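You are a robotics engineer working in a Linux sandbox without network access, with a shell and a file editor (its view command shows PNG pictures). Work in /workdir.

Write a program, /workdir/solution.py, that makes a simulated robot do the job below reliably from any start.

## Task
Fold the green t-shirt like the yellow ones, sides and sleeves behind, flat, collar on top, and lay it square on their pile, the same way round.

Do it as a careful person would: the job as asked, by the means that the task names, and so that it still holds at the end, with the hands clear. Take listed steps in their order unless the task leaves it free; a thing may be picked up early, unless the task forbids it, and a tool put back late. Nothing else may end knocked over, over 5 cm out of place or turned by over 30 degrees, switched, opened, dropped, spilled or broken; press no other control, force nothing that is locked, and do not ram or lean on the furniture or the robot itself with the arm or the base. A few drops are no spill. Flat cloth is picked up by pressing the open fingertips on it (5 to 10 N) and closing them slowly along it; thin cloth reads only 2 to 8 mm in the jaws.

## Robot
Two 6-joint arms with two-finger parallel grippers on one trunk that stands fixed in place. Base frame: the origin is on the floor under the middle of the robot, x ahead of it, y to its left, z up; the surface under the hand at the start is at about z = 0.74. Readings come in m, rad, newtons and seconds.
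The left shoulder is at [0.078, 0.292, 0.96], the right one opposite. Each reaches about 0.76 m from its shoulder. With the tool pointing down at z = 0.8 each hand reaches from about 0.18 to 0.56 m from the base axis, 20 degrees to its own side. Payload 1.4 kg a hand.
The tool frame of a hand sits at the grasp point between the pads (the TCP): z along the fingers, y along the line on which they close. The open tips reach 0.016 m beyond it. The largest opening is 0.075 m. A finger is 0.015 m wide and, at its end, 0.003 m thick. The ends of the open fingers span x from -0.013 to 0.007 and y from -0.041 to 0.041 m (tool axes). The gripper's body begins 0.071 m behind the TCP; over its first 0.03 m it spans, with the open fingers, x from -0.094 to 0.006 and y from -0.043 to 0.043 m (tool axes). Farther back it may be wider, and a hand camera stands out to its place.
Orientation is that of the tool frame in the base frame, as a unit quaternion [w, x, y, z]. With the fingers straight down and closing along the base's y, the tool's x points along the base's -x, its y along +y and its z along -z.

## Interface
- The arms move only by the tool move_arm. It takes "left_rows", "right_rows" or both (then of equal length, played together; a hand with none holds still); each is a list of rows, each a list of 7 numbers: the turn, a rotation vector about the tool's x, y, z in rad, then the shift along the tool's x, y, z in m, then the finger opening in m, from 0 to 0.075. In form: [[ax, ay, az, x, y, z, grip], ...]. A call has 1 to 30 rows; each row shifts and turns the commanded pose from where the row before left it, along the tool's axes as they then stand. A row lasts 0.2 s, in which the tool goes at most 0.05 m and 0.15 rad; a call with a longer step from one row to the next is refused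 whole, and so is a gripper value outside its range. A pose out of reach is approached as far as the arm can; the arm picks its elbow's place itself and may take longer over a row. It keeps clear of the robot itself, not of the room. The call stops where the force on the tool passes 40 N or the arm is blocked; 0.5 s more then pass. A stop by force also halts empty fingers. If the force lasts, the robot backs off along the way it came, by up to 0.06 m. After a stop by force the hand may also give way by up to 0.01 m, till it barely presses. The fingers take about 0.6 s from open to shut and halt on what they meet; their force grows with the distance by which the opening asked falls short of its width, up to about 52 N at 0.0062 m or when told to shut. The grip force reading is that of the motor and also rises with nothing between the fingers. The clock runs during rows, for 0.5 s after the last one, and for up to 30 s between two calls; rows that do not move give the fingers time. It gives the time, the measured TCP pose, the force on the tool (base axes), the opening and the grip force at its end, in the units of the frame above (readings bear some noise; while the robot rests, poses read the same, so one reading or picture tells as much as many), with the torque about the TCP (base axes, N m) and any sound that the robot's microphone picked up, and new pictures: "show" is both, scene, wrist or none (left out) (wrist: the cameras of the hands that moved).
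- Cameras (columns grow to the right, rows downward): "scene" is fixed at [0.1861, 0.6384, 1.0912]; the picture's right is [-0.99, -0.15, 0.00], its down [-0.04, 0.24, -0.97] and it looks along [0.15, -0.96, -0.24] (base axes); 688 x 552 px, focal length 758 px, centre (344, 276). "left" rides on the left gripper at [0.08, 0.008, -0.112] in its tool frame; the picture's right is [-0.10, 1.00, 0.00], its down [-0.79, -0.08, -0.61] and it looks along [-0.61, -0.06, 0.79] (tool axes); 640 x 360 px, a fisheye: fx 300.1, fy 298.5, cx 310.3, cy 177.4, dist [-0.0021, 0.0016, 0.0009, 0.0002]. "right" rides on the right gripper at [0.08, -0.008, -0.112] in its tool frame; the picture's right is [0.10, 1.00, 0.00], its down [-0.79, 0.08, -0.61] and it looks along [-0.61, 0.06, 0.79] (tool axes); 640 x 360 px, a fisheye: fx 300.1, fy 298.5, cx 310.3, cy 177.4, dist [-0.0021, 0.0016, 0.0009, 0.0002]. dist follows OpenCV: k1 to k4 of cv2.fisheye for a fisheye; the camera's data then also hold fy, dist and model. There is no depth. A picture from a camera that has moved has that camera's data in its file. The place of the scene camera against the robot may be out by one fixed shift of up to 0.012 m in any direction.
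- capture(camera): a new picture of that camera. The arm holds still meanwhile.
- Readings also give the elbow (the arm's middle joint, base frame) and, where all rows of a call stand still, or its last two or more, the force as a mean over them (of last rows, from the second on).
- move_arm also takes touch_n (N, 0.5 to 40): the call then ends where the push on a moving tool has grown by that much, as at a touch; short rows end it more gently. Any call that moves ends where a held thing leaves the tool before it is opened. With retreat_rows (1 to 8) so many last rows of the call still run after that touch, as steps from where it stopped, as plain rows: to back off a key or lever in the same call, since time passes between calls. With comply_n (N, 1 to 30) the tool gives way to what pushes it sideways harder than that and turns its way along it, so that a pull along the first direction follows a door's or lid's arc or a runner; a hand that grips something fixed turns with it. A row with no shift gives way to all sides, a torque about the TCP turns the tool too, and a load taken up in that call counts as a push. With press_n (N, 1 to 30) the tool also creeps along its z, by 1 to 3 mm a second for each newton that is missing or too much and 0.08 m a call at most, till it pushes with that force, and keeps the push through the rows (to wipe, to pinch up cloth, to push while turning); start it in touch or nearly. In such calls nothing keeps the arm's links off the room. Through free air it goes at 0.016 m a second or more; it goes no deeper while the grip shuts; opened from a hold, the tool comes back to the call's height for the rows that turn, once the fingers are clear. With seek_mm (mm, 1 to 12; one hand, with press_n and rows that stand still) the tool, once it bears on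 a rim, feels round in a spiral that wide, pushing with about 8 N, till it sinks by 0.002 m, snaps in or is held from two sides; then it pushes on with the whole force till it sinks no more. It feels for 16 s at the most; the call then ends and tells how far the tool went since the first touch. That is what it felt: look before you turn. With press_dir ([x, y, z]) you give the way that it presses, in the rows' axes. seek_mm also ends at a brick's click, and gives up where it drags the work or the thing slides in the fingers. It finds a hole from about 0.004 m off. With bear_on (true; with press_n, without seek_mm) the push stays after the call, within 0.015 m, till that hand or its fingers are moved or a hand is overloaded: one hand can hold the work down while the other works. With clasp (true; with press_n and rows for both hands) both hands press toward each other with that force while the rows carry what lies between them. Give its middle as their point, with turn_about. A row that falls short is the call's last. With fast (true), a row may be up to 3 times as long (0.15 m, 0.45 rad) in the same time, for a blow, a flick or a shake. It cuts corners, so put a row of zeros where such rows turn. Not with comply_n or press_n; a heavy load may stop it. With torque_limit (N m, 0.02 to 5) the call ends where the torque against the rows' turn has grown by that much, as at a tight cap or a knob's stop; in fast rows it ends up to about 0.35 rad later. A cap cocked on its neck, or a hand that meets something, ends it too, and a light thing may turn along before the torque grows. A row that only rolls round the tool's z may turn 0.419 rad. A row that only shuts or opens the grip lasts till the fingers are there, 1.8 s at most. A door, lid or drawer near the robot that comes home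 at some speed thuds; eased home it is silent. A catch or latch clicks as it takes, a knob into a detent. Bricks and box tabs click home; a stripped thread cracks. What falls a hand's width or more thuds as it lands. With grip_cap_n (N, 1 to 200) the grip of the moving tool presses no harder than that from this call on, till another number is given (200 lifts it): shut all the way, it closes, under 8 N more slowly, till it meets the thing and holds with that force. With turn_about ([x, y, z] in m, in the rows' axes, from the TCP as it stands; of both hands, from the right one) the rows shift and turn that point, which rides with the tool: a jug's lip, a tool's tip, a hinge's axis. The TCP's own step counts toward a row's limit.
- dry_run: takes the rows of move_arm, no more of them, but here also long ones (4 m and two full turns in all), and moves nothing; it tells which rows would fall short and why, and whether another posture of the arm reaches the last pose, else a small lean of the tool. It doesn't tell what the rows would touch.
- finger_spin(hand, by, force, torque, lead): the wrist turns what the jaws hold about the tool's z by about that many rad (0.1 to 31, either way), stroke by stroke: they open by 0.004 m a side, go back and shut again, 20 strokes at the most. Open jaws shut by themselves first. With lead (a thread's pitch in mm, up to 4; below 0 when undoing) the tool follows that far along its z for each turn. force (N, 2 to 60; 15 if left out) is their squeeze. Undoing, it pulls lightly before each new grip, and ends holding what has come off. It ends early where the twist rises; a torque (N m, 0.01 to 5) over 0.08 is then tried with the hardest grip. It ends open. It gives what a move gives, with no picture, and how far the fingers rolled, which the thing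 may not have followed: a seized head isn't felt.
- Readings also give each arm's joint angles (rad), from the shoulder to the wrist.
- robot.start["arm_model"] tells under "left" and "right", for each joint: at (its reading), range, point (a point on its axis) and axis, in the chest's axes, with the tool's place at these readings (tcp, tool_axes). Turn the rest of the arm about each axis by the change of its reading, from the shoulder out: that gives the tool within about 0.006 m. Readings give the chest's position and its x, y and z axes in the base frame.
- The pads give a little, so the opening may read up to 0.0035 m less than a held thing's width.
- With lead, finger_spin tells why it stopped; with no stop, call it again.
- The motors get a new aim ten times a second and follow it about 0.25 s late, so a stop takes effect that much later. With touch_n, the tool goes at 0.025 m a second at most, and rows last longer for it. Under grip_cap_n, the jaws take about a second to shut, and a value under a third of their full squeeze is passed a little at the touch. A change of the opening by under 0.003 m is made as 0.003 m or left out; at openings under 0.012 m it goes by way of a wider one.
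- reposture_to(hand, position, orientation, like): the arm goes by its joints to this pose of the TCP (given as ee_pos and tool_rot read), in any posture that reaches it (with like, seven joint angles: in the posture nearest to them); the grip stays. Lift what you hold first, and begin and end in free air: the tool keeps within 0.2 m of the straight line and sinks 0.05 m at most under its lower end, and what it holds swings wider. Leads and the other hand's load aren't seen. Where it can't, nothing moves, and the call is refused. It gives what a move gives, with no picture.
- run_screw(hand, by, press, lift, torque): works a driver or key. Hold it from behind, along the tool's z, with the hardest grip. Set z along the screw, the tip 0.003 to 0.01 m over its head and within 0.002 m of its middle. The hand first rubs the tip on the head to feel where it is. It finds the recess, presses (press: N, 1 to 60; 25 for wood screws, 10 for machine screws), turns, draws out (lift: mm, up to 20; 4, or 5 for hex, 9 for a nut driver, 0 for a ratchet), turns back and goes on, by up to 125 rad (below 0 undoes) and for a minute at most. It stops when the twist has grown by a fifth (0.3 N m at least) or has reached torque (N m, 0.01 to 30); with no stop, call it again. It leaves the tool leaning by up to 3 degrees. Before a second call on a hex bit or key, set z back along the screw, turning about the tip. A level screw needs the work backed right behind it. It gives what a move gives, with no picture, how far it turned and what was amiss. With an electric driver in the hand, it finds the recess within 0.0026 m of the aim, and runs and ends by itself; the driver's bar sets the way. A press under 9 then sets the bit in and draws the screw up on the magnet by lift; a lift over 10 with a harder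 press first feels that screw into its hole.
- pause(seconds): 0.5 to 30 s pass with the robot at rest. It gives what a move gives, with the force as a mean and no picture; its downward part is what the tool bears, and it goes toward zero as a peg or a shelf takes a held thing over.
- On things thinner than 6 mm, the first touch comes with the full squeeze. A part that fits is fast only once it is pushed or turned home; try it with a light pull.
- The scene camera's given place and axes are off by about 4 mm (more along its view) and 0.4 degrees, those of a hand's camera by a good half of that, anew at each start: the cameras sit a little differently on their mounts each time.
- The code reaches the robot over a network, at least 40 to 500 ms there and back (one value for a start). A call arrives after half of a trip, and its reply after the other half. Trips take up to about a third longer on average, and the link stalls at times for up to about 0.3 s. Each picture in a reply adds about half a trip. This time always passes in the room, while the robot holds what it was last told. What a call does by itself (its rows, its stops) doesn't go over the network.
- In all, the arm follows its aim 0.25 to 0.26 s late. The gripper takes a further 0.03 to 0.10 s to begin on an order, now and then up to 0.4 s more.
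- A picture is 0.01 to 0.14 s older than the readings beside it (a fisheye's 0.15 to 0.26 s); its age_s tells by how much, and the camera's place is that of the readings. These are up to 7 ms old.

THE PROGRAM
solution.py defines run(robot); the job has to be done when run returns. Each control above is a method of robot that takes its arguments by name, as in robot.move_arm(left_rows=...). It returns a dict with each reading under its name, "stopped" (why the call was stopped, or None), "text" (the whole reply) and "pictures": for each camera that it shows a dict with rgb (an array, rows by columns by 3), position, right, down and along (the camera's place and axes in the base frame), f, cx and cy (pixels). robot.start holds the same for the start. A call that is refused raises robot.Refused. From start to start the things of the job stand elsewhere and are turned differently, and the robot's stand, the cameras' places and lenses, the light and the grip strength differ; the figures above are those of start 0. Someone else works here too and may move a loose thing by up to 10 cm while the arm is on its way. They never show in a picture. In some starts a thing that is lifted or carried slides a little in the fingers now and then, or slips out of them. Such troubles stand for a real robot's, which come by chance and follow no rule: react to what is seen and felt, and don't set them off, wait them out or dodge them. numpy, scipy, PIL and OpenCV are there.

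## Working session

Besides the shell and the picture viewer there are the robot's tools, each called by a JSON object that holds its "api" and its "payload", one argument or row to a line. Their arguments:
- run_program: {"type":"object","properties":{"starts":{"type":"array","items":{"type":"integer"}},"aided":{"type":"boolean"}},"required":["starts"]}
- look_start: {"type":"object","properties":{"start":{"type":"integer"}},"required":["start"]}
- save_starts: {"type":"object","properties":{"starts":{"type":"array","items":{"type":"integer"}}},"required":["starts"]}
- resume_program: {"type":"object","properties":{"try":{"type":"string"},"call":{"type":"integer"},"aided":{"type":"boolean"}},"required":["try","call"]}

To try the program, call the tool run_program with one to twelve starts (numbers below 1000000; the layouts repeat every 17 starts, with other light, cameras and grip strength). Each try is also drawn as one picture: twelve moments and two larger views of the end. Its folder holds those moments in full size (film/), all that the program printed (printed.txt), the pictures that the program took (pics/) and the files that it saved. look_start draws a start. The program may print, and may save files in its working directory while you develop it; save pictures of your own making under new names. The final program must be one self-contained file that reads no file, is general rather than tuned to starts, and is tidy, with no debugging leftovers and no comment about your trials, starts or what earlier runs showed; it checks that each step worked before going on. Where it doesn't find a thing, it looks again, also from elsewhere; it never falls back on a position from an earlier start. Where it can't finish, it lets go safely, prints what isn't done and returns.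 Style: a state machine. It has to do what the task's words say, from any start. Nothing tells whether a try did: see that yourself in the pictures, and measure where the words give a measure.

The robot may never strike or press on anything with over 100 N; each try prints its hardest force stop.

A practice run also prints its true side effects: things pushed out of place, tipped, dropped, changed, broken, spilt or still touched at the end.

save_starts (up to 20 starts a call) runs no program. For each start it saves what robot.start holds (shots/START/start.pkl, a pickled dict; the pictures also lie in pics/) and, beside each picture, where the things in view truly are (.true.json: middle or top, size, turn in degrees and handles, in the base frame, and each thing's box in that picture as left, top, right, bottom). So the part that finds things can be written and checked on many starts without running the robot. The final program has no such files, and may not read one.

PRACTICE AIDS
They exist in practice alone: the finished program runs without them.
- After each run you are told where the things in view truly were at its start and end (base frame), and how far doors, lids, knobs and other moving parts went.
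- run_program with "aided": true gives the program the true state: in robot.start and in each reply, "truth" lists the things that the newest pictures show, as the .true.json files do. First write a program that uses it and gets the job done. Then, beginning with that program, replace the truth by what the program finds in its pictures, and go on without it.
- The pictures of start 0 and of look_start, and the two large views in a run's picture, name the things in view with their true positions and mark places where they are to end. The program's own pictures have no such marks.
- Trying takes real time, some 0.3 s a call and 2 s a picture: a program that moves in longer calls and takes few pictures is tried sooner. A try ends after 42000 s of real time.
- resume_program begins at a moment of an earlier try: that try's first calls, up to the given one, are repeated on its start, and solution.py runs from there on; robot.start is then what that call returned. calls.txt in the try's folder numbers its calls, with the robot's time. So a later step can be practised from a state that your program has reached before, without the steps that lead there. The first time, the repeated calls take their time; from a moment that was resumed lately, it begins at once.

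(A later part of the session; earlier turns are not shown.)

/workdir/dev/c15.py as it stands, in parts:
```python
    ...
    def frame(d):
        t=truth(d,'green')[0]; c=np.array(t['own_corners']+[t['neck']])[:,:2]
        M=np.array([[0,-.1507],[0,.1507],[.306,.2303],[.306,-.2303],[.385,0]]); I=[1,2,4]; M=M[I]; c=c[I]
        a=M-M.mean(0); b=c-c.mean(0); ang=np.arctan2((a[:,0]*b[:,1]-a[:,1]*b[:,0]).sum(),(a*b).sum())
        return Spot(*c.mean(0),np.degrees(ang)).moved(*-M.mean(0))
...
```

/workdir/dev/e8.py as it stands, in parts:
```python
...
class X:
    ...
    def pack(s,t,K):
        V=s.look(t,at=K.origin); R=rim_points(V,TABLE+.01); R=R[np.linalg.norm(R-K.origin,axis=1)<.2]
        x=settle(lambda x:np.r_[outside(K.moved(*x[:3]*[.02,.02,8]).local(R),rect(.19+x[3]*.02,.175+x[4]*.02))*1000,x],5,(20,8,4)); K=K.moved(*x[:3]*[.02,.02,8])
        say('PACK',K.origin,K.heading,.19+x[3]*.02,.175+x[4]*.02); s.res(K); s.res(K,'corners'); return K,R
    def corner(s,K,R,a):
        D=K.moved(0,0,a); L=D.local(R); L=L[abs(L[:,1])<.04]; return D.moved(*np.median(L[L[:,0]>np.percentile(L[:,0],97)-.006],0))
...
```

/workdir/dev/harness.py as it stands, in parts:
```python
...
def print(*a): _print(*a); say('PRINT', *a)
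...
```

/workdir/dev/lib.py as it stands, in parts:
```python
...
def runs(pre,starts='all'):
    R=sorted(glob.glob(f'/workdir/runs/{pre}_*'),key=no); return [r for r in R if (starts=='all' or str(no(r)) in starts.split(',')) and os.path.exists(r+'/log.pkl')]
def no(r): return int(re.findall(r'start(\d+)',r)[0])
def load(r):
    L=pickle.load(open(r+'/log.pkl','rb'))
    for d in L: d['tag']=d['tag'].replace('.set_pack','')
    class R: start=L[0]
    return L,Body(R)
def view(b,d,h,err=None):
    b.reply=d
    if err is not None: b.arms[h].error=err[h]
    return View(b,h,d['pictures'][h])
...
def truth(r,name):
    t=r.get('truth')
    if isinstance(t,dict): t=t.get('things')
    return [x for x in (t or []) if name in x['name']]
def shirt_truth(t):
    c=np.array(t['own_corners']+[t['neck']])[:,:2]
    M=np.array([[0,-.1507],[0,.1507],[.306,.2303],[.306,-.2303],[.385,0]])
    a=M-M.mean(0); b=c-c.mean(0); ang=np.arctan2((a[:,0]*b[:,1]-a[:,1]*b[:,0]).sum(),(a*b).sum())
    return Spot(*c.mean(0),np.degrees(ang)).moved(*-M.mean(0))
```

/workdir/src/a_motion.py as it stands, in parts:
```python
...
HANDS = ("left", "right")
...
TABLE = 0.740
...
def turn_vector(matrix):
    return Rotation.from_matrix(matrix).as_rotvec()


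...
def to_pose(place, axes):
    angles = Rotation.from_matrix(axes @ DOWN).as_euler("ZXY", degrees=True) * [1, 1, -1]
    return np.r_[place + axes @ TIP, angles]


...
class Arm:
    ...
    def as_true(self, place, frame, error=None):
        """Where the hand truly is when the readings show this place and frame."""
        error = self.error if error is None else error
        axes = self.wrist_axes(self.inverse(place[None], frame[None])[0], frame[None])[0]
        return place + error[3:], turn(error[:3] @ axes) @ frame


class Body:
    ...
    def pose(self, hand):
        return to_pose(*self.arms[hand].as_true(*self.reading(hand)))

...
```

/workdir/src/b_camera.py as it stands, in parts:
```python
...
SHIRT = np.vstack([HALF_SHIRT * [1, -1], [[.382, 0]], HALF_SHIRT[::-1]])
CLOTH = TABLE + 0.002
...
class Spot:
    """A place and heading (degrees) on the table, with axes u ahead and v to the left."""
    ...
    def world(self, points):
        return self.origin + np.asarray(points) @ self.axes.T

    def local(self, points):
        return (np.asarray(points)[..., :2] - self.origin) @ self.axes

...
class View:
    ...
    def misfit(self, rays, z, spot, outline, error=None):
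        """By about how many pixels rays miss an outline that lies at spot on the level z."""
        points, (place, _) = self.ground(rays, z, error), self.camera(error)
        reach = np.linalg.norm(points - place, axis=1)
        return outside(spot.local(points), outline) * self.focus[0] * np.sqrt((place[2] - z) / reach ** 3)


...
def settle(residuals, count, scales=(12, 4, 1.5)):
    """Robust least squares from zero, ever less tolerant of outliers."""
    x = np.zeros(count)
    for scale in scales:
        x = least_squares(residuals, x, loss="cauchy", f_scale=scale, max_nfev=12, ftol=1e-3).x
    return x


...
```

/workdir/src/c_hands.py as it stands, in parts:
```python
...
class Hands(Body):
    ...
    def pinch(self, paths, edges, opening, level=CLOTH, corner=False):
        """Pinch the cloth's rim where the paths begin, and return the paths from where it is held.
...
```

View /workdir/dev/v.png

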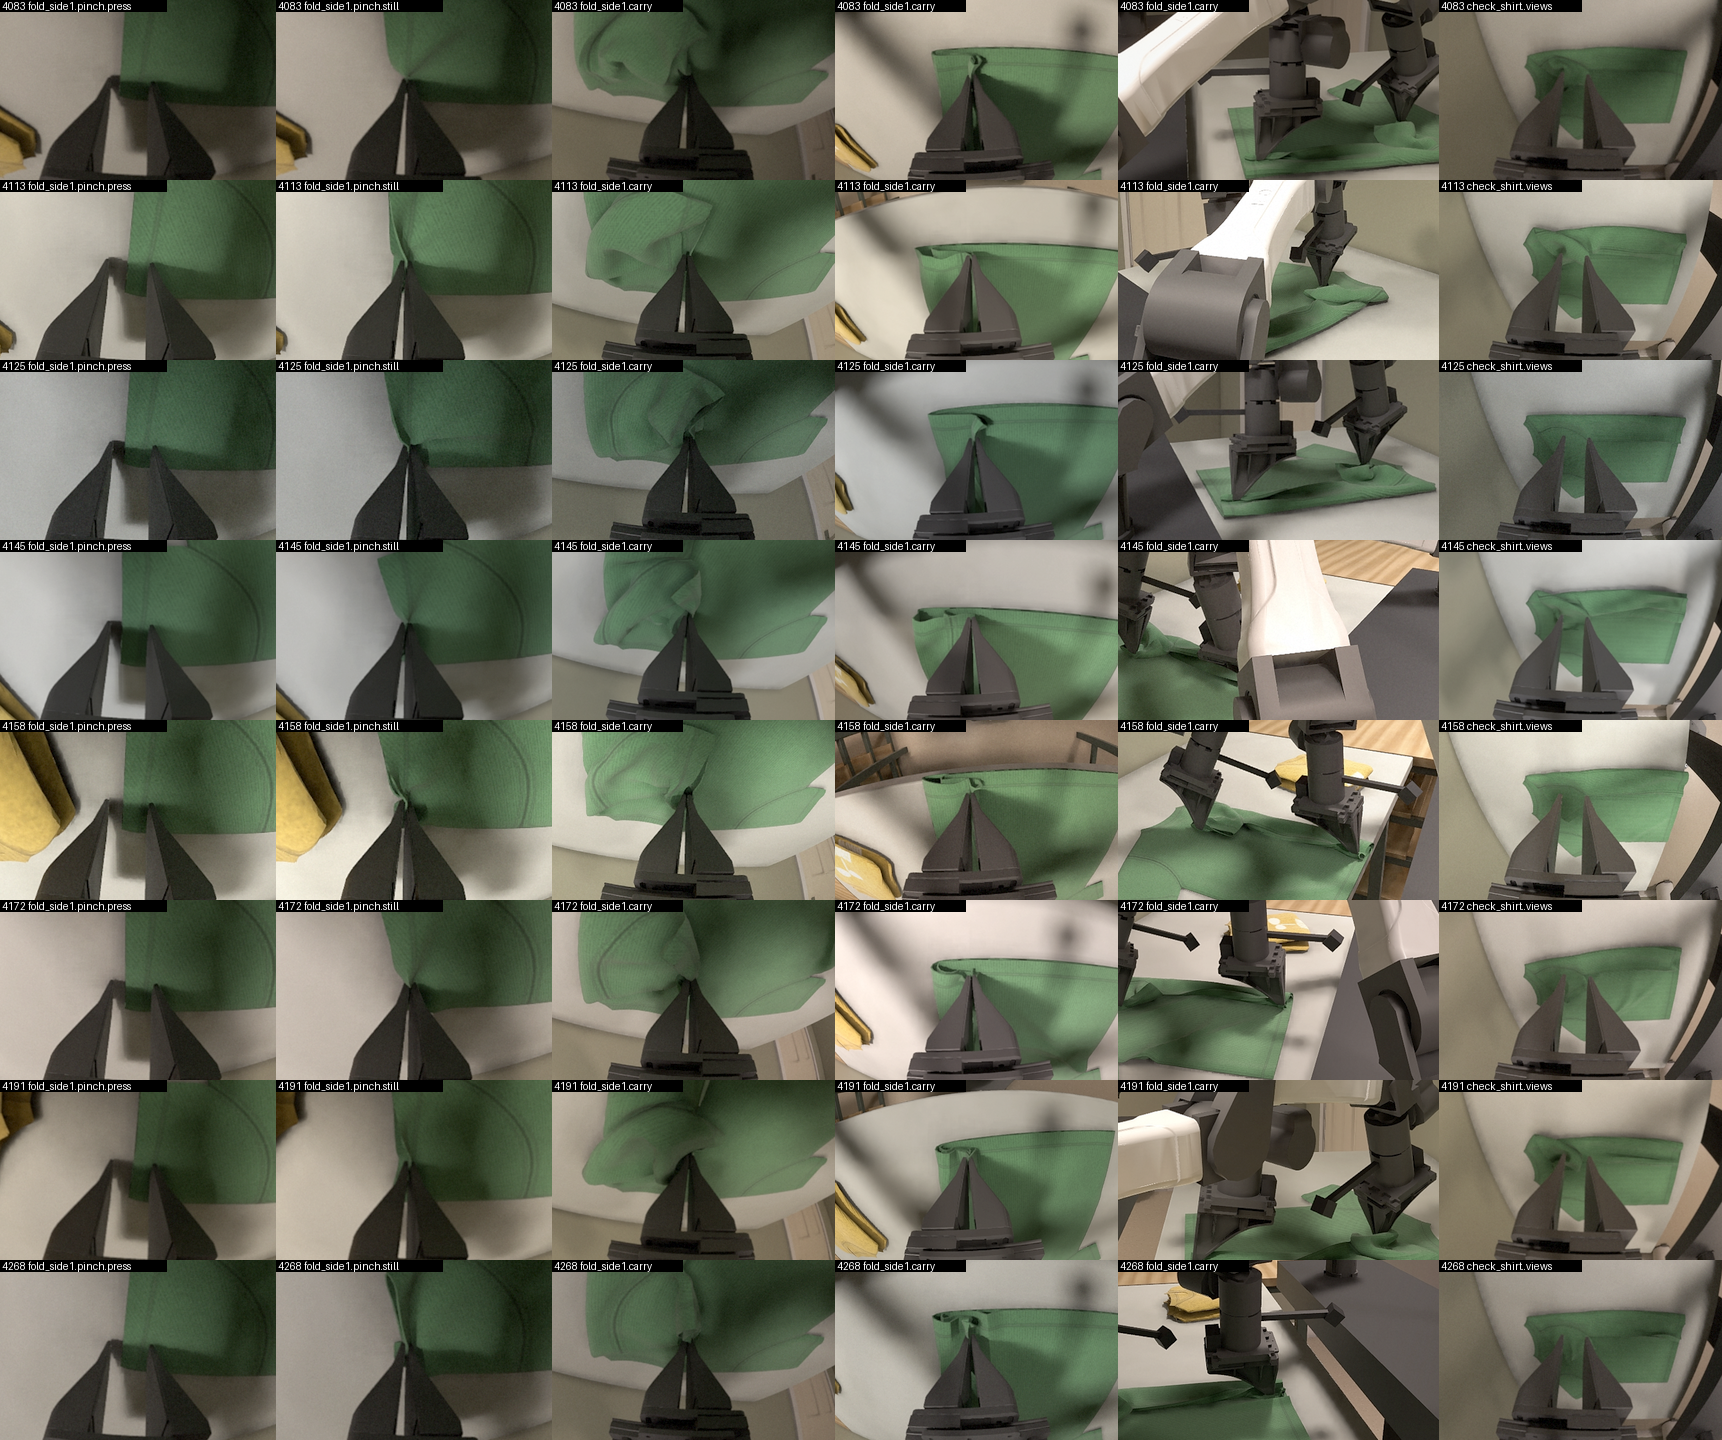

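```bash
cd /workdir/dev
cat > c16.py <<'E'
from lib import *
# usage: c16.py RUN : half fold, truth in the frame of the strip as the program saw it
mm=lambda a:str((np.asarray(a)*1000).round().astype(int).tolist()).replace(' ','').ljust(13)
for r in runs(*sys.argv[1:3]):
    L,b=load(r)
    for h in HANDS: b.arms[h].error=L[-1]['error'][h]
    D=[d for d in L if re.fullmatch('fold_half..(pinch.views|pinch.still|carry)',d['tag'])]+[d for d in L if d['tag']=='check_pack1.views'][-1:]
    if not D: continue
    S=Spot(*D[0]['job']['shirt']); print(no(r),'v',no(r)//17%12,'strip',mm(S.origin),round(S.heading),'neck frame',mm(S.local(Spot(*D[0]['job']['neck']).world([.385,0]))),round(D[0]['job']['neck'][2]-S.heading))
    loc=lambda p:mm(np.r_[S.local(p),p[2]-TABLE])
    for d in D:
        g=truth(d,'green')[0]; b.reply=d; c=np.array(g['own_corners']); k=S.local(np.array(g['corners'])); m=k.mean(0); k=k[np.argsort(np.arctan2(*(k-m).T[::-1]))]
        print('  ',d['tag'][-11:].ljust(11),'hem',loc(c[:2].mean(0)),'neck',loc(g['neck']),'L',loc(b.pose('left')),'R',loc(b.pose('right')),'cuffs',loc(c[2]),loc(c[3]),*([mm(k),mm(g['top_z']-TABLE)] if 'views' in d['tag'] else []))
E
OMP_NUM_THREADS=1 python c16.py 016
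```

```text
4083 v 0 strip [243,3]       0 neck frame [386,-2]      -1
   pinch.views hem [3,5,15]      neck [378,0,2]     L [369,73,44]   R [364,-76,43]  cuffs [298,-18,28]  [299,6,5]     [[-3,-78],[368,-84],[371,87],[-3,84]] 35           
   pinch.still hem [22,9,15]     neck [393,-2,3]    L [369,58,10]   R [373,-63,5]   cuffs [316,-20,28]  [318,6,5]    
   half1.carry hem [20,13,15]    neck [204,-6,141]  L [189,67,138]  R [190,-69,140] cuffs [162,-14,67]  [152,-24,32] 
   half1.carry hem [20,13,15]    neck [71,-5,79]    L [64,71,68]    R [66,-70,69]   cuffs [75,-13,10]   [121,-22,14] 
   half1.carry hem [4,15,13]     neck [3,-2,32]     L [12,70,22]    R [14,-71,23]   cuffs [54,-14,8]    [95,-27,11]  
   pack1.views hem [4,16,11]     neck [-9,1,10]     L [122,329,181] R [69,-57,280]  cuffs [55,-15,7]    [97,-26,11]   [[-11,-83],[151,-112],[183,70],[18,100]] 37           
4113 v 1 strip [235,-3]      0 neck frame [385,3]       -1
   pinch.views hem [12,1,12]     neck [386,-3,2]    L [373,73,41]   R [373,-70,43]  cuffs [307,-49,19]  [311,-1,13]   [[6,-83],[360,-95],[377,81],[7,80]] 29           
   pinch.still hem [24,4,12]     neck [397,-5,6]    L [380,62,6]    R [369,-57,15]  cuffs [318,-49,17]  [324,-1,13]  
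   half1.carry hem [25,4,13]     neck [206,1,155]   L [193,72,161]  R [184,-60,165] cuffs [146,-29,97]  [142,-29,38] 
   half1.carry hem [25,4,14]     neck [72,0,78]     L [63,73,78]    R [54,-60,81]   cuffs [65,3,5]      [96,-46,16]  
   half1.carry hem [15,4,8]      neck [0,-3,26]     L [12,71,22]    R [-2,-62,24]   cuffs [54,4,5]      [81,-43,11]  
   pack1.views hem [14,4,10]     neck [-9,-4,2]     L [130,331,184] R [68,-56,280]  cuffs [54,5,5]      [81,-43,12]   [[9,-98],[169,-93],[168,87],[-13,81]] 47           
4125 v 2 strip [234,2]       -1 neck frame [386,-1]      1
   pinch.views hem [3,6,20]      neck [380,2,2]     L [370,72,39]   R [365,-77,46]  cuffs [305,-28,20]  [302,70,11]   [[-2,-69],[376,-73],[371,90],[-3,76]] 26           
   pinch.still hem [20,4,20]     neck [391,3,2]     L [362,59,13]   R [361,-62,3]   cuffs [319,-30,20]  [319,67,10]  
   half1.carry hem [20,4,20]     neck [206,11,151]  L [182,68,141]  R [178,-69,143] cuffs [133,61,61]   [171,67,100] 
   half1.carry hem [20,4,20]     neck [73,14,90]    L [59,72,71]    R [55,-71,72]   cuffs [77,58,12]    [62,65,35]   
   half1.carry hem [2,4,14]      neck [9,19,51]     L [6,74,23]     R [3,-69,27]    cuffs [56,58,8]     [29,65,11]   
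   pack1.views hem [2,5,12]      neck [-28,30,2]    L [124,330,185] R [76,-52,281]  cuffs [58,57,9]     [31,65,15]    [[-42,-50],[154,-69],[159,82],[-10,106]] 39           
4145 v 3 strip [228,29]      -3 neck frame [385,0]       -1
   pinch.views hem [23,-29,19]   neck [398,-11,2]   L [370,74,42]   R [363,-78,43]  cuffs [320,-35,23]  [332,5,10]    [[20,-101],[411,-64],[389,75],[15,55]] 32           
   pinch.still hem [38,-24,18]   neck [409,-12,2]   L [366,60,12]   R [363,-63,15]  cuffs [331,-39,23]  [344,7,9]    
   half1.carry hem [38,-27,18]   neck [229,-3,136]  L [182,64,164]  R [184,-68,164] cuffs [153,-30,101] [159,-46,32] 
   half1.carry hem [38,-28,17]   neck [97,-4,71]    L [57,64,80]    R [60,-73,81]   cuffs [51,-29,25]   [138,-42,16] 
   half1.carry hem [26,-29,11]   neck [11,-12,42]   L [8,62,26]     R [12,-70,27]   cuffs [35,-31,11]   [122,-38,18] 
   pack1.views hem [29,-31,12]   neck [-13,-18,2]   L [118,307,184] R [75,-58,282]  cuffs [37,-33,11]   [126,-33,18]  [[29,-109],[188,-81],[158,87],[-22,66]] 54           
4158 v 4 strip [234,34]      1 neck frame [387,0]       1
   pinch.views hem [11,-2,14]    neck [387,-6,2]    L [375,68,42]   R [374,-70,43]  cuffs [304,-55,21]  [302,53,13]   [[5,-85],[379,-81],[384,71],[9,81]] 27           
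   pinch.still hem [26,-11,14]   neck [398,-2,3]    L [377,62,8]    R [379,-57,12]  cuffs [322,-54,20]  [316,54,11]  
   half1.carry hem [26,-11,14]   neck [203,-6,137]  L [194,67,140]  R [190,-62,139] cuffs [142,40,31]   [184,44,74]  
   half1.carry hem [24,-10,15]   neck [66,-7,74]    L [65,66,71]    R [60,-63,71]   cuffs [109,41,9]    [93,40,19]   
   half1.carry hem [3,-8,10]     neck [4,-5,26]     L [12,66,25]    R [9,-60,26]    cuffs [83,38,9]     [63,37,19]   
   pack1.views hem [3,-10,8]     neck [-6,-10,6]    L [129,297,183] R [73,-53,279]  cuffs [84,38,9]     [65,36,17]    [[0,-98],[171,-97],[169,73],[-5,71]] 39           
4172 v 5 strip [229,8]       6 neck frame [385,0]       0
   pinch.views hem [11,-5,13]    neck [384,-6,2]    L [369,74,42]   R [364,-78,37]  cuffs [315,-31,13]  [303,27,14]   [[2,-85],[375,-93],[376,83],[4,72]] 27           
   pinch.still hem [29,-7,12]    neck [394,-6,6]    L [369,65,6]    R [365,-60,15]  cuffs [330,-32,12]  [318,29,14]  
   half1.carry hem [28,-7,12]    neck [199,-7,164]  L [193,73,162]  R [177,-65,161] cuffs [151,-12,88]  [166,14,82]  
   half1.carry hem [28,-6,12]    neck [77,-4,84]    L [69,80,80]    R [52,-65,80]   cuffs [68,-3,12]    [74,15,19]   
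   half1.carry hem [16,-6,8]     neck [22,-3,36]    L [15,80,26]    R [-1,-62,25]   cuffs [53,-6,9]     [57,10,14]   
   pack1.views hem [15,-6,8]     neck [-26,6,2]     L [168,305,184] R [66,-53,278]  cuffs [53,-7,9]     [58,11,14]    [[-37,-80],[143,-119],[174,48],[2,96]] 43           
4191 v 6 strip [229,33]      3 neck frame [385,4]       -2
   pinch.views hem [16,11,20]    neck [389,9,2]     L [375,78,42]   R [358,-76,40]  cuffs [290,-34,28]  [324,-3,19]   [[15,-68],[366,-83],[383,85],[5,79]] 36           
   pinch.still hem [28,19,20]    neck [397,7,2]     L [360,65,10]   R [355,-52,15]  cuffs [301,-36,26]  [335,-3,19]  
   half1.carry hem [28,18,20]    neck [190,26,154]  L [181,79,142]  R [178,-53,140] cuffs [129,68,48]   [178,-5,48]  
   half1.carry hem [27,20,20]    neck [66,25,87]    L [55,83,73]    R [60,-52,72]   cuffs [91,53,8]     [96,3,24]    
   half1.carry hem [7,22,15]     neck [2,19,41]     L [3,80,26]     R [10,-50,27]   cuffs [68,58,9]     [72,11,18]   
   pack1.views hem [7,20,14]     neck [-19,14,2]    L [149,289,194] R [76,-37,283]  cuffs [68,58,9]     [71,11,19]    [[14,-80],[163,-55],[140,111],[-30,83]] 56           
4205 v 7 strip [239,29]      -6 neck frame [383,3]       5
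   pinch.views hem [16,3,13]     neck [380,5,2]     L [369,71,42]   R [374,-69,41]  cuffs [307,-41,25]  [313,-78,27]  [[9,-76],[378,-83],[365,89],[-7,48]] 40           
   pinch.still hem [31,4,13]     neck [394,4,2]     L [371,62,13]   R [374,-59,6]   cuffs [321,-43,25]  [328,-78,26] 
   pinch.still hem [31,4,13]     neck [395,4,2]     L [371,62,13]   R [372,-60,39]  cuffs [321,-43,25]  [328,-79,27] 
   pinch.views hem [31,4,13]     neck [395,4,2]     L [371,62,13]   R [372,-60,40]  cuffs [321,-43,25]  [328,-79,27]  [[21,-75],[392,-84],[404,56],[8,50]] 40           
   pinch.still hem [45,-4,12]    neck [403,8,2]     L [371,62,13]   R [382,-57,6]   cuffs [338,-41,27]  [348,-79,26] 
   half1.carry hem [45,-2,12]    neck [219,-10,157] L [183,52,162]  R [209,-82,162] cuffs [137,60,35]   [161,-97,99] 
   half1.carry hem [45,0,12]     neck [93,-23,80]   L [55,40,80]    R [90,-95,79]   cuffs [119,54,8]    [67,-90,10]  
   half1.carry hem [30,-4,8]     neck [21,-32,30]   L [1,36,23]     R [37,-102,25]  cuffs [99,52,7]     [54,-94,4]   
   pack1.views hem [30,-4,10]    neck [7,-35,8]     L [86,312,185]  R [81,-73,280]  cuffs [99,52,7]     [55,-92,6]    [[20,-125],[190,-96],[171,65],[10,52]] 37           
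4232 v 8 strip [233,9]       -2 neck frame [383,5]       2
   pinch.views hem [9,4,16]      neck [379,10,2]    L [364,78,45]   R [365,-75,38]  cuffs [298,-38,25]  [331,-21,19]  [[3,-78],[373,-77],[372,87],[-5,75]] 35           
   pinch.still hem [24,5,16]     neck [383,16,17]   L [366,64,7]    R [354,-57,15]  cuffs [312,-44,22]  [347,-16,21] 
   half1.carry hem [24,7,16]     neck [193,17,147]  L [186,72,141]  R [176,-64,142] cuffs [125,55,46]   [115,3,87]   
   half1.carry hem [24,6,16]     neck [69,15,80]    L [62,73,70]    R [55,-67,75]   cuffs [90,42,8]     [47,-19,9]   
   half1.carry hem [13,4,9]      neck [15,12,36]    L [9,70,25]     R [3,-67,30]    cuffs [73,40,9]     [40,-19,7]   
   pack1.views hem [13,4,10]     neck [-18,18,2]    L [123,325,182] R [78,-49,282]  cuffs [73,40,9]     [40,-19,8]    [[-21,-68],[160,-82],[166,88],[-15,85]] 38           
4245 v 9 strip [236,1]       2 neck frame [382,-5]      2
   pinch.views hem [11,-17,15]   neck [385,-9,2]    L [360,69,41]   R [359,-84,43]  cuffs [311,-43,30]  [314,15,8]    [[4,-92],[370,-93],[376,78],[4,63]] 32           
   pinch.still hem [25,-14,14]   neck [396,-5,8]    L [371,58,6]    R [357,-67,12]  cuffs [324,-44,28]  [328,17,7]   
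   half1.carry hem [26,-13,14]   neck [203,2,151]   L [191,65,162]  R [182,-74,162] cuffs [165,-23,90]  [184,1,89]   
   half1.carry hem [26,-13,14]   neck [84,4,76]     L [72,70,78]    R [59,-75,80]   cuffs [79,-18,7]    [87,-15,17]  
   half1.carry hem [12,-12,14]   neck [22,5,37]     L [20,70,21]    R [7,-73,25]    cuffs [65,-20,5]    [66,-19,17]  
   pack1.views hem [11,-11,10]   neck [-10,12,2]    L [138,325,182] R [69,-60,281]  cuffs [65,-20,4]    [65,-19,16]   [[-18,-77],[151,-108],[180,65],[19,88]] 39           
4265 v 10 strip [238,-2]      2 neck frame [385,-14]     -6
   pinch.views hem [11,-5,14]    neck [382,-17,2]   L [387,55,48]   R [360,-80,40]  cuffs [305,-34,18]  [300,38,9]    [[1,-88],[368,-91],[376,81],[6,86]] 25           
   pinch.still hem [23,-2,14]    neck [395,-19,2]   L [379,44,16]   R [364,-69,7]   cuffs [318,-38,17]  [315,35,9]   
   half1.carry hem [22,1,14]     neck [205,-8,145]  L [195,60,140]  R [178,-69,140] cuffs [132,32,41]   [166,-8,27]  
   half1.carry hem [21,2,14]     neck [69,-4,83]    L [63,65,72]    R [57,-69,72]   cuffs [110,13,5]    [116,-2,20]  
   half1.carry hem [1,2,10]      neck [-4,3,35]     L [7,65,25]     R [1,-65,25]    cuffs [86,11,5]     [89,-3,20]   
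   pack1.views hem [1,2,8]       neck [-17,7,7]     L [137,324,184] R [70,-55,282]  cuffs [87,10,5]     [92,-3,17]    [[-16,-79],[150,-100],[177,76],[13,98]] 39           
4268 v 11 strip [238,1]       2 neck frame [385,-2]      -1
   pinch.views hem [7,1,14]      neck [382,0,2]     L [366,72,42]   R [362,-78,39]  cuffs [301,-38,19]  [296,55,9]    [[1,-84],[378,-77],[373,86],[-1,77]] 24           
   pinch.still hem [26,1,14]     neck [390,2,8]     L [366,57,11]   R [362,-58,7]   cuffs [318,-41,17]  [314,54,8]   
   half1.carry hem [26,2,14]     neck [186,5,170]   L [184,68,161]  R [179,-66,162] cuffs [131,-11,76]  [157,47,98]  
   half1.carry hem [26,2,14]     neck [58,5,90]     L [60,69,79]    R [56,-69,79]   cuffs [77,-3,8]     [71,43,18]   
   half1.carry hem [16,2,8]      neck [-5,7,30]     L [9,70,25]     R [4,-67,22]    cuffs [71,-7,5]     [59,42,15]   
   pack1.views hem [17,1,10]     neck [-14,13,2]    L [134,329,182] R [70,-57,281]  cuffs [74,-8,5]     [61,43,14]    [[-27,-63],[161,-90],[171,82],[1,82]] 35           
```

```bash
cd /workdir/dev; cat c12.py c13.py; cat > c17.py <<'E'
from lib import *
# usage: c17.py RUN : program's shirt estimate vs truth when the first side fold starts, and planned vs reached
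mm=lambda a:str((np.asarray(a)*1000).round().astype(int).tolist()).replace(' ','').ljust(13)
for r in runs(*sys.argv[1:3]):
    L,b=load(r)
    for h in HANDS: b.arms[h].error=L[-1]['error'][h]
    d=[d for d in L if d['tag']=='fold_side1.pinch.views'][0]; T=shirt_truth(truth(d,'green')[0]); S=Spot(*d['job']['shirt']); b.reply=d
    d0=[d for d in L if 'shirt' in d.get('job',{})][0]; T0=shirt_truth(truth(L[0],'green')[0]); S0=Spot(*d0['job']['shirt'])
    s=f"{no(r)} survey err hem {mm(T0.local(S0.origin))} neck {mm(T0.local(S0.world([.385,0]))-[.385,0])} | locate hem {mm(T.local(S.origin))} neck {mm(T.local(S.world([.385,0]))-[.385,0])} hover L {mm(T.local(b.pose('left')))} R {mm(T.local(b.pose('right')))}"
    for d in [d for d in L if d['tag']=='fold_side1.pinch.press'][:2]: b.reply=d; s+=f" L {mm(T.local(b.pose('left')))}"
    print(s,np.degrees(L[-1]['error']['left'][:3]).round(1),np.degrees(L[-1]['error']['right'][:3]).round(1))
E
OMP_NUM_THREADS=1 python c17.py 016
```

```text
from lib import *
if len(sys.argv)>2: exec(open('/workdir/src_v9/b_camera.py').read())
E=[]
for r in runs(sys.argv[1]):
    L,b=load(r)
    S=[d for d in L if d['tag']=='survey1.views']
    V=[view(b,d,h) for d in [L[0],S[0],S[3]] for h in HANDS]
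    T=shirt_truth(truth(S[3],'green')[0]); s=find_shirt(V)
    y=[t for t in truth(S[1],'yellow') if t['centre'][2]>.76][0]; Q=Spot(*y['centre'][:2],y['yaw']+90)
    q=find_folded([view(b,d,'right') for d in S[1:3]],'yellow',.771)
    e=np.r_[1000*T.local(s.world([.2,0]))-[200,0],s.heading-T.heading,1000*Q.local(q.origin),wrapped(q.heading-Q.heading)]; E.append(e)
    print(no(r),e.round(1),np.degrees([b.arms[h].error[:3] for h in HANDS]).round(1).ravel())
print(np.mean(E,0).round(1),np.std(E,0).round(1))
from lib import *
ROLL=.748
def locate(V,head,outline):
    rough, score = search(V, "green", CLOTH, outline, head + np.arange(-30, 31, 3))
    return fit_part(rim_points(V, CLOTH), rough, outline, [0.2, 0], 0.3)
for r in runs(sys.argv[1]):
    L,b=load(r)
    i=[i for i,d in enumerate(L) if d['tag']=='fold_side2.pinch.views'][0]
    d=[d for d in L[:i] if re.fullmatch('check_shirt..views',d['tag'])][-1]
    V=[view(b,d,h,L[-1]['error']) for h in HANDS]; g=truth(d,'green')[0]; c=np.array(g['own_corners'])[:,:2]
    s=locate(V,d['job']['shirt'][2],np.clip(SHIRT,[-1,-.087],[1,1])); P=rim_points(V,CLOTH)
    hem=fit_part(P,s,SHIRT,[.02,.14],.07); sl=fit_part(P,s,SHIRT,[.285,.21],.07)
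    o=[1000*(s.world([0,.1505])-c[1]),1000*(hem.world([0,.1505])-c[1]),1000*(sl.world([.306,.2305])-c[2])]
    for d in [d for d in L if re.fullmatch('check_strip[12].views',d['tag'])]:
        V=[view(b,d,h,L[-1]['error']) for h in HANDS]; g=truth(d,'green')[0]; c=np.array(g['corners'])[:,:2]; c=c[np.argsort(c[:,0])]
        s=locate(V,d['job']['shirt'][2],np.clip(SHIRT,[-1,-.087],[1,.087])); P=rim_points(V,CLOTH)
        n=fit_part(P,s,SHIRT,[.39,0],.065) or s
        o+=[1000*(s.origin-c[:2].mean(0)),1000*(s.world([.383,0])-g['neck'][:2]),1000*(n.world([.383,0])-g['neck'][:2])]
    print(no(r),*[x.round().astype(int) for x in o])
4083 survey err hem [3,-1]        neck [3,1]         | locate hem [5,-1]        neck [5,1]         hover L [30,-137]     R [285,-227]    L [30,-154]     L [30,-154]     [ 2.1  0.1 -0.4] [-2.3  1.6  4.2]
4113 survey err hem [-5,7]        neck [-5,2]        | locate hem [-5,8]        neck [-5,4]        hover L [7,-126]      R [278,-224]    L [7,-123]      L [6,-125]      [-1.   1.3 -0. ] [ 4.7 -1.1 -2.7]
4125 survey err hem [5,-4]        neck [5,0]         | locate hem [6,-2]        neck [6,1]         hover L [27,-133]     R [287,-232]    L [28,-146]     L [27,-146]     [ 1.3  2.7 -0.4] [-2.5  0.   2.2]
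4145 survey err hem [-16,6]       neck [-16,3]       | locate hem [-13,9]       neck [-13,10]      hover L [1,-121]      R [276,-212]    L [2,-132]      L [2,-132]      [4.8 3.5 2.5] [ 7.   0.  -0.9]
4158 survey err hem [-6,3]        neck [-6,3]        | locate hem [-5,2]        neck [-5,2]        hover L [16,-137]     R [283,-226]    L [17,-148]     L [17,-148]     [0.7 1.9 1.3] [ 2.5 -0.7  0.8]
4172 survey err hem [-1,8]        neck [-2,1]        | locate hem [-4,0]        neck [-4,-1]       hover L [13,-125]     R [277,-229]    L [12,-144]     L [11,-144]     [-0.1  0.6  1.1] [ 3.  -0.7  1.8]
4191 survey err hem [-5,-1]       neck [-5,-10]      | locate hem [-8,7]        neck [-8,-6]       hover L [0,-123]      R [262,-232]    L [5,-139]      L [3,-139]      [ 3.5 -1.1 -1.5] [ 4.9  1.  -4.4]
4205 survey err hem [0,-3]        neck [0,-3]        | locate hem [0,-2]        neck [0,0]         hover L [18,-135]     R [282,-233]    L [21,-149]     L [21,-150]     [2.3 2.8 2.7] [-0.8  0.3 -3.9]
4232 survey err hem [3,3]         neck [2,-3]        | locate hem [3,5]         neck [3,-2]        hover L [14,-125]     R [280,-231]    L [18,-139]     L [18,-139]     [-2.   1.1  0.1] [ 3.4 -2.3 -2.2]
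4245 survey err hem [-2,6]        neck [-2,6]        | locate hem [-4,6]        neck [-4,10]       hover L [18,-128]     R [283,-222]    L [20,-135]     L [20,-135]     [-1.   1.5  3.9] [2.7 1.8 4.6]
4265 survey err hem [-1,-2]       neck [-1,-2]       | locate hem [-1,0]        neck [-1,1]        hover L [22,-140]     R [285,-224]    L [22,-161]     L [22,-161]     [4.5 2.6 0. ] [-0.2 -2.1  1.1]
4268 survey err hem [2,0]         neck [2,0]         | locate hem [4,0]         neck [4,0]         hover L [25,-133]     R [284,-222]    L [26,-148]     L [25,-148]     [ 1.2  1.5 -0.9] [-2.   1.4 -3.4]
```

```bash
cd /workdir/dev
cat > c18.py <<'E'
from lib import *
# usage: c18.py RUN starts : per-view pose error from the TRUE shirt outline
for r in runs(*sys.argv[1:3]):
    L,b=load(r); print(no(r)); T=shirt_truth(truth(L[0],'green')[0])
    y=[t for t in truth(L[4],'yellow') if t['centre'][2]>.76][0]; Q=Spot(*y['centre'][:2],y['yaw']+90)
    for h in HANDS:
        print(' ',h,'used',np.degrees(L[-1]['error'][h][:3]).round(1))
        for i,d in enumerate(L):
            if not(d['tag']=='start' or re.fullmatch('survey..views',d['tag'])) or h not in d['pictures']: continue
            v=view(b,d,h,{h:np.zeros(6)}); R=v.rims['green']
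            if len(R)<100: continue
            e0=L[-1]['error'][h]
            f=lambda x:np.r_[v.misfit(R,CLOTH,T,SHIRT,e0+x*[.05,.05,.05,.01,.01,.01]),x*.3]
            x=settle(f,6); e=e0+x*[.05,.05,.05,.01,.01,.01]; p,F=v.arm.as_true(v.place,v.frame,e); w=turn_vector(F@v.frame.T)
            print('    ',i,len(R),'res %.2f/%.2f'%(np.median(abs(f(0*x))),np.median(abs(f(x)))),'pose',to_pose(v.place,v.frame)[3:].round(),'joint',np.degrees(e[:3]).round(1),'base',np.degrees(w).round(1),'tool',np.degrees(w@v.frame).round(1),'shift',(1000*e[3:]).round())
E
OMP_NUM_THREADS=1 python c18.py 016 4113,4145,4191,4125,4245,4232,4083
```

```text
4083
  left used [ 2.1  0.1 -0.4]
     0 190 res 0.92/0.09 pose [-0. -0.  0.] joint [ 2.2 -0.6  0.1] base [ 1.   2.1 -0.1] tool [-1.   2.1  0.1] shift [2. 5. 1.]
     2 167 res 0.77/0.20 pose [-9. -2.  3.] joint [ 2.  -1.   0.3] base [ 0.4  2.2 -0.3] tool [0.  2.2 0.2] shift [ 3.  7. -1.]
     8 207 res 2.21/0.23 pose [-78.   9.  -5.] joint [ 1.7 -1.3  0.3] base [-0.3  2.1 -0.4] tool [2.1 0.1 0.6] shift [-1.  3. -6.]
  right used [-2.3  1.6  4.2]
     0 215 res 1.48/0.26 pose [1. 1. 0.] joint [-2.1  0.5  4.2] base [ 1.3 -1.7 -4.2] tool [-1.2 -1.8  4.2] shift [1. 5. 1.]
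     2 119 res 1.02/0.20 pose [-5. -2.  4.] joint [-2.7  1.3  4.2] base [ 0.7 -3.1 -4.1] tool [-0.6 -2.9  4.2] shift [-2. -2.  2.]
     8 214 res 3.03/0.20 pose [ 77. -10.  -4.] joint [-1.9  1.5  4. ] base [ 2.8 -1.4 -3.9] tool [ 0.4 -2.4  4.4] shift [-4.  5. -1.]
4113
  left used [-1.   1.3 -0. ]
     0 187 res 2.60/0.10 pose [-0. -1.  0.] joint [-1.6  1.4 -0.6] base [ 0.  -2.1  0.6] tool [-0.  -2.1 -0.5] shift [ 1. -2. -0.]
     2 179 res 2.73/0.16 pose [-9. -2.  3.] joint [-1.5  1.3 -0.5] base [ 0.2 -1.9  0.5] tool [-0.5 -1.9 -0.4] shift [ 2. -2. -1.]
     8 205 res 1.84/0.21 pose [-78.   9.  -5.] joint [-1.6  0.6 -0.2] base [-0.3 -1.7  0.3] tool [-1.6 -0.5 -0.5] shift [ 2. -4. -1.]
  right used [ 4.7 -1.1 -2.7]
     0 228 res 3.93/0.16 pose [0. 1. 0.] joint [ 4.  -1.5 -3.3] base [-2.7  3.3  3.3] tool [ 2.7  3.3 -3.3] shift [ 5. -5. -2.]
     2 159 res 0.92/0.13 pose [-5. -1.  4.] joint [ 3.8 -1.3 -3.1] base [-0.3  4.2  3. ] tool [ 0.5  4.  -3.1] shift [3. 3. 0.]
     8 205 res 3.32/0.12 pose [ 76. -10.  -4.] joint [ 4.2 -1.9 -3.6] base [-4.2  3.2  3.3] tool [-1.8  4.1 -4.2] shift [ 4. -1. -5.]
4125
  left used [ 1.3  2.7 -0.4]
     0 242 res 1.91/2.73 pose [-0. -0.  0.] joint [1.9 3.4 0.3] base [ 3.8 -0.9 -0.2] tool [-3.8 -0.9  0.3] shift [4. 7. 4.]
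     2 211 res 2.32/1.23 pose [-9. -2.  4.] joint [1.5 3.  0.1] base [ 3.3 -0.4  0.1] tool [-3.3  0.1  0.1] shift [1. 1. 1.]
     8 122 res 1.97/0.16 pose [-78.   9.  -5.] joint [1.8 3.  0.7] base [ 3.6  0.2 -0.5] tool [-0.6  3.4  1. ] shift [ 1. -1.  2.]
     10 181 res 1.69/0.29 pose [-11.  -1.   6.] joint [1.8 2.5 0.2] base [3.  0.8 0.1] tool [-2.8  1.3  0.2] shift [ 1.  1. -1.]
  right used [-2.5  0.   2.2]
     0 291 res 0.69/0.14 pose [0. 0. 0.] joint [-2.4 -0.2  2.2] base [ 0.4 -2.4 -2.2] tool [-0.3 -2.4  2.2] shift [-1.  2.  0.]
     2 156 res 1.35/0.22 pose [-5. -2.  4.] joint [-2.2  0.1  2.3] base [-0.4 -2.2 -2.3] tool [ 0.4 -2.2  2.4] shift [-2. -4. -0.]
     8 165 res 2.89/0.17 pose [ 76. -10.  -4.] joint [-1.6  0.2  2.3] base [ 1.3 -1.6 -2.2] tool [ 1.1 -1.2  2.5] shift [-0.  4.  0.]
     10 166 res 1.03/0.29 pose [-4. -0.  7.] joint [-1.7  0.1  2. ] base [ 0.2 -1.8 -2. ] tool [-0.1 -1.7  2.1] shift [ 4. -1. -1.]
     16 158 res 2.89/0.18 pose [ 80. -15.  -2.] joint [-1.5 -0.   2.2] base [ 1.3 -1.5 -2.1] tool [ 1.2 -1.   2.5] shift [-1.  6. -1.]
4145
  left used [4.8 3.5 2.5]
     0 210 res 3.60/0.21 pose [-1. -1.  0.] joint [2.3 2.5 1.9] base [ 3.3  0.6 -1.9] tool [-3.3  0.7  1.9] shift [3. 6. 0.]
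     2 187 res 2.78/0.29 pose [-9. -2.  3.] joint [2.7 2.4 1.7] base [ 3.6  0.8 -1.5] tool [-3.3  1.4  1.7] shift [ 6.  7. -1.]
     8 215 res 7.46/0.21 pose [-78.   9.  -5.] joint [2.5 1.4 2.2] base [ 2.7  1.8 -2.1] tool [1.  2.6 2.6] shift [ 7.  3. -1.]
  right used [ 7.   0.  -0.9]
     0 212 res 4.92/0.23 pose [0. 0. 0.] joint [ 5.2 -0.8 -0.8] base [-3.1  4.2  0.8] tool [ 3.1  4.2 -0.8] shift [  7. -10.   1.]
     2 153 res 2.90/0.27 pose [-5. -2.  4.] joint [ 5.2  0.3 -0.5] base [1.9 4.9 0.5] tool [-1.5  5.  -0.6] shift [ 2.  6. -7.]
     8 174 res 9.12/0.15 pose [77. -9. -4.] joint [ 5.2 -1.2 -0.9] base [-3.6  4.1  0.8] tool [-3.   4.3 -1.7] shift [ 4. -7. -4.]
4191
  left used [ 3.5 -1.1 -1.5]
     0 193 res 3.69/0.09 pose [-0. -0.  0.] joint [ 2.1 -2.  -2.5] base [-1.8  2.4  2.4] tool [ 1.8  2.3 -2.5] shift [-3.  7.  4.]
     2 260 res 4.57/0.65 pose [-10.  -3.   3.] joint [ 2.2 -0.7 -2.5] base [0.5 2.3 2.5] tool [-0.3  2.3 -2.6] shift [-5. 10.  2.]
     8 181 res 2.64/0.22 pose [-77.   9.  -5.] joint [ 3.3 -2.7 -2.2] base [-1.1  4.   2. ] tool [ 4.3  0.1 -1.7] shift [ 5. 13.  1.]
  right used [ 4.9  1.  -4.4]
     0 152 res 2.64/0.12 pose [ 0. -0.  1.] joint [ 3.   0.4 -6.9] base [-1.9  2.4  6.9] tool [ 1.8  2.4 -6.9] shift [  5. -12.  -4.]
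     2 135 res 2.49/0.18 pose [-5. -2.  4.] joint [ 2.5  1.4 -6.4] base [1.7 2.3 6.5] tool [-1.9  2.1 -6.5] shift [ 1. -1.  2.]
4232
  left used [-2.   1.1  0.1]
     0 250 res 1.21/0.12 pose [-0.  0.  1.] joint [-1.6  1.3 -0.9] base [ 0.2 -2.   0.9] tool [-0.2 -2.  -0.9] shift [-5. -3.  4.]
     2 203 res 1.42/0.19 pose [-9. -2.  3.] joint [-1.6  1.2 -0.7] base [-0.  -2.   0.8] tool [-0.3 -2.  -0.7] shift [-4. -3.  4.]
     8 210 res 1.58/0.19 pose [-78.   9.  -5.] joint [-1.4  0.7 -0.5] base [-0.1 -1.6  0.6] tool [-1.5 -0.4 -0.7] shift [-1. -0.  4.]
  right used [ 3.4 -2.3 -2.2]
     0 198 res 1.00/0.13 pose [0. 1. 0.] joint [ 3.8 -1.3 -3.5] base [-3.   2.7  3.5] tool [ 3.   2.7 -3.5] shift [ 6. -9.  0.]
     2 156 res 7.35/0.13 pose [-5. -1.  4.] joint [ 3.8 -1.  -3.4] base [0.  4.  3.4] tool [ 0.1  3.9 -3.5] shift [2. 2. 3.]
     8 202 res 1.69/0.15 pose [ 77. -10.  -4.] joint [ 4.2 -1.8 -3.6] base [-4.1  3.2  3.4] tool [-1.9  4.1 -4.3] shift [ 7. -2. -2.]
4245
  left used [-1.   1.5  3.9]
     0 243 res 3.35/3.35 pose [-0. -0.  0.] joint [-1.   1.5  3.9] base [ 0.7 -1.7 -3.9] tool [-0.7 -1.6  3.9] shift [0. 0. 0.]
     2 198 res 2.44/0.32 pose [-9. -2.  4.] joint [-1.   2.1  3.6] base [ 1.3 -2.2 -3.5] tool [-1.4 -1.8  3.6] shift [ 1. -3.  4.]
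     8 162 res 1.08/0.15 pose [-78.   9.  -5.] joint [-0.6  2.3  4.3] base [ 2.3 -1.1 -4.1] tool [-2.   1.4  4.2] shift [ 2. -9.  6.]
     10 168 res 1.76/0.36 pose [-11.  -1.   6.] joint [-0.9  1.7  3.8] base [ 1.7 -1.7 -3.6] tool [-1.6 -1.2  3.8] shift [ 1. -3.  3.]
     16 121 res 4.12/0.14 pose [-77.   9.  -4.] joint [-0.8  2.1  4.3] base [ 2.3 -1.  -4. ] tool [-1.8  1.4  4.2] shift [ 1. -9.  6.]
  right used [2.7 1.8 4.6]
     0 254 res 4.79/0.16 pose [1. 1. 0.] joint [2.  0.8 4.8] base [-0.3  2.2 -4.8] tool [0.3 2.2 4.8] shift [ 1. -5.  4.]
     2 139 res 1.72/0.21 pose [-5. -2.  4.] joint [1.9 1.9 4.9] base [ 2.7  1.1 -4.8] tool [-2.3  1.5  4.9] shift [2. 1. 1.]
     8 237 res 1.68/0.18 pose [ 77. -10.  -4.] joint [2.6 2.1 4.6] base [ 1.3  2.8 -4.4] tool [-3.4  0.1  4.2] shift [ 2. -7. -3.]
     10 158 res 2.89/0.34 pose [-4. -1.  7.] joint [2.3 1.4 4.7] base [ 2.1  2.1 -4.5] tool [-1.4  2.3  4.7] shift [ 4. -1. -1.]
     16 160 res 2.22/0.19 pose [ 80. -15.  -2.] joint [2.8 1.9 4.6] base [ 1.2  3.  -4.1] tool [-3.3  0.4  4. ] shift [ 2. -4. -6.]
```

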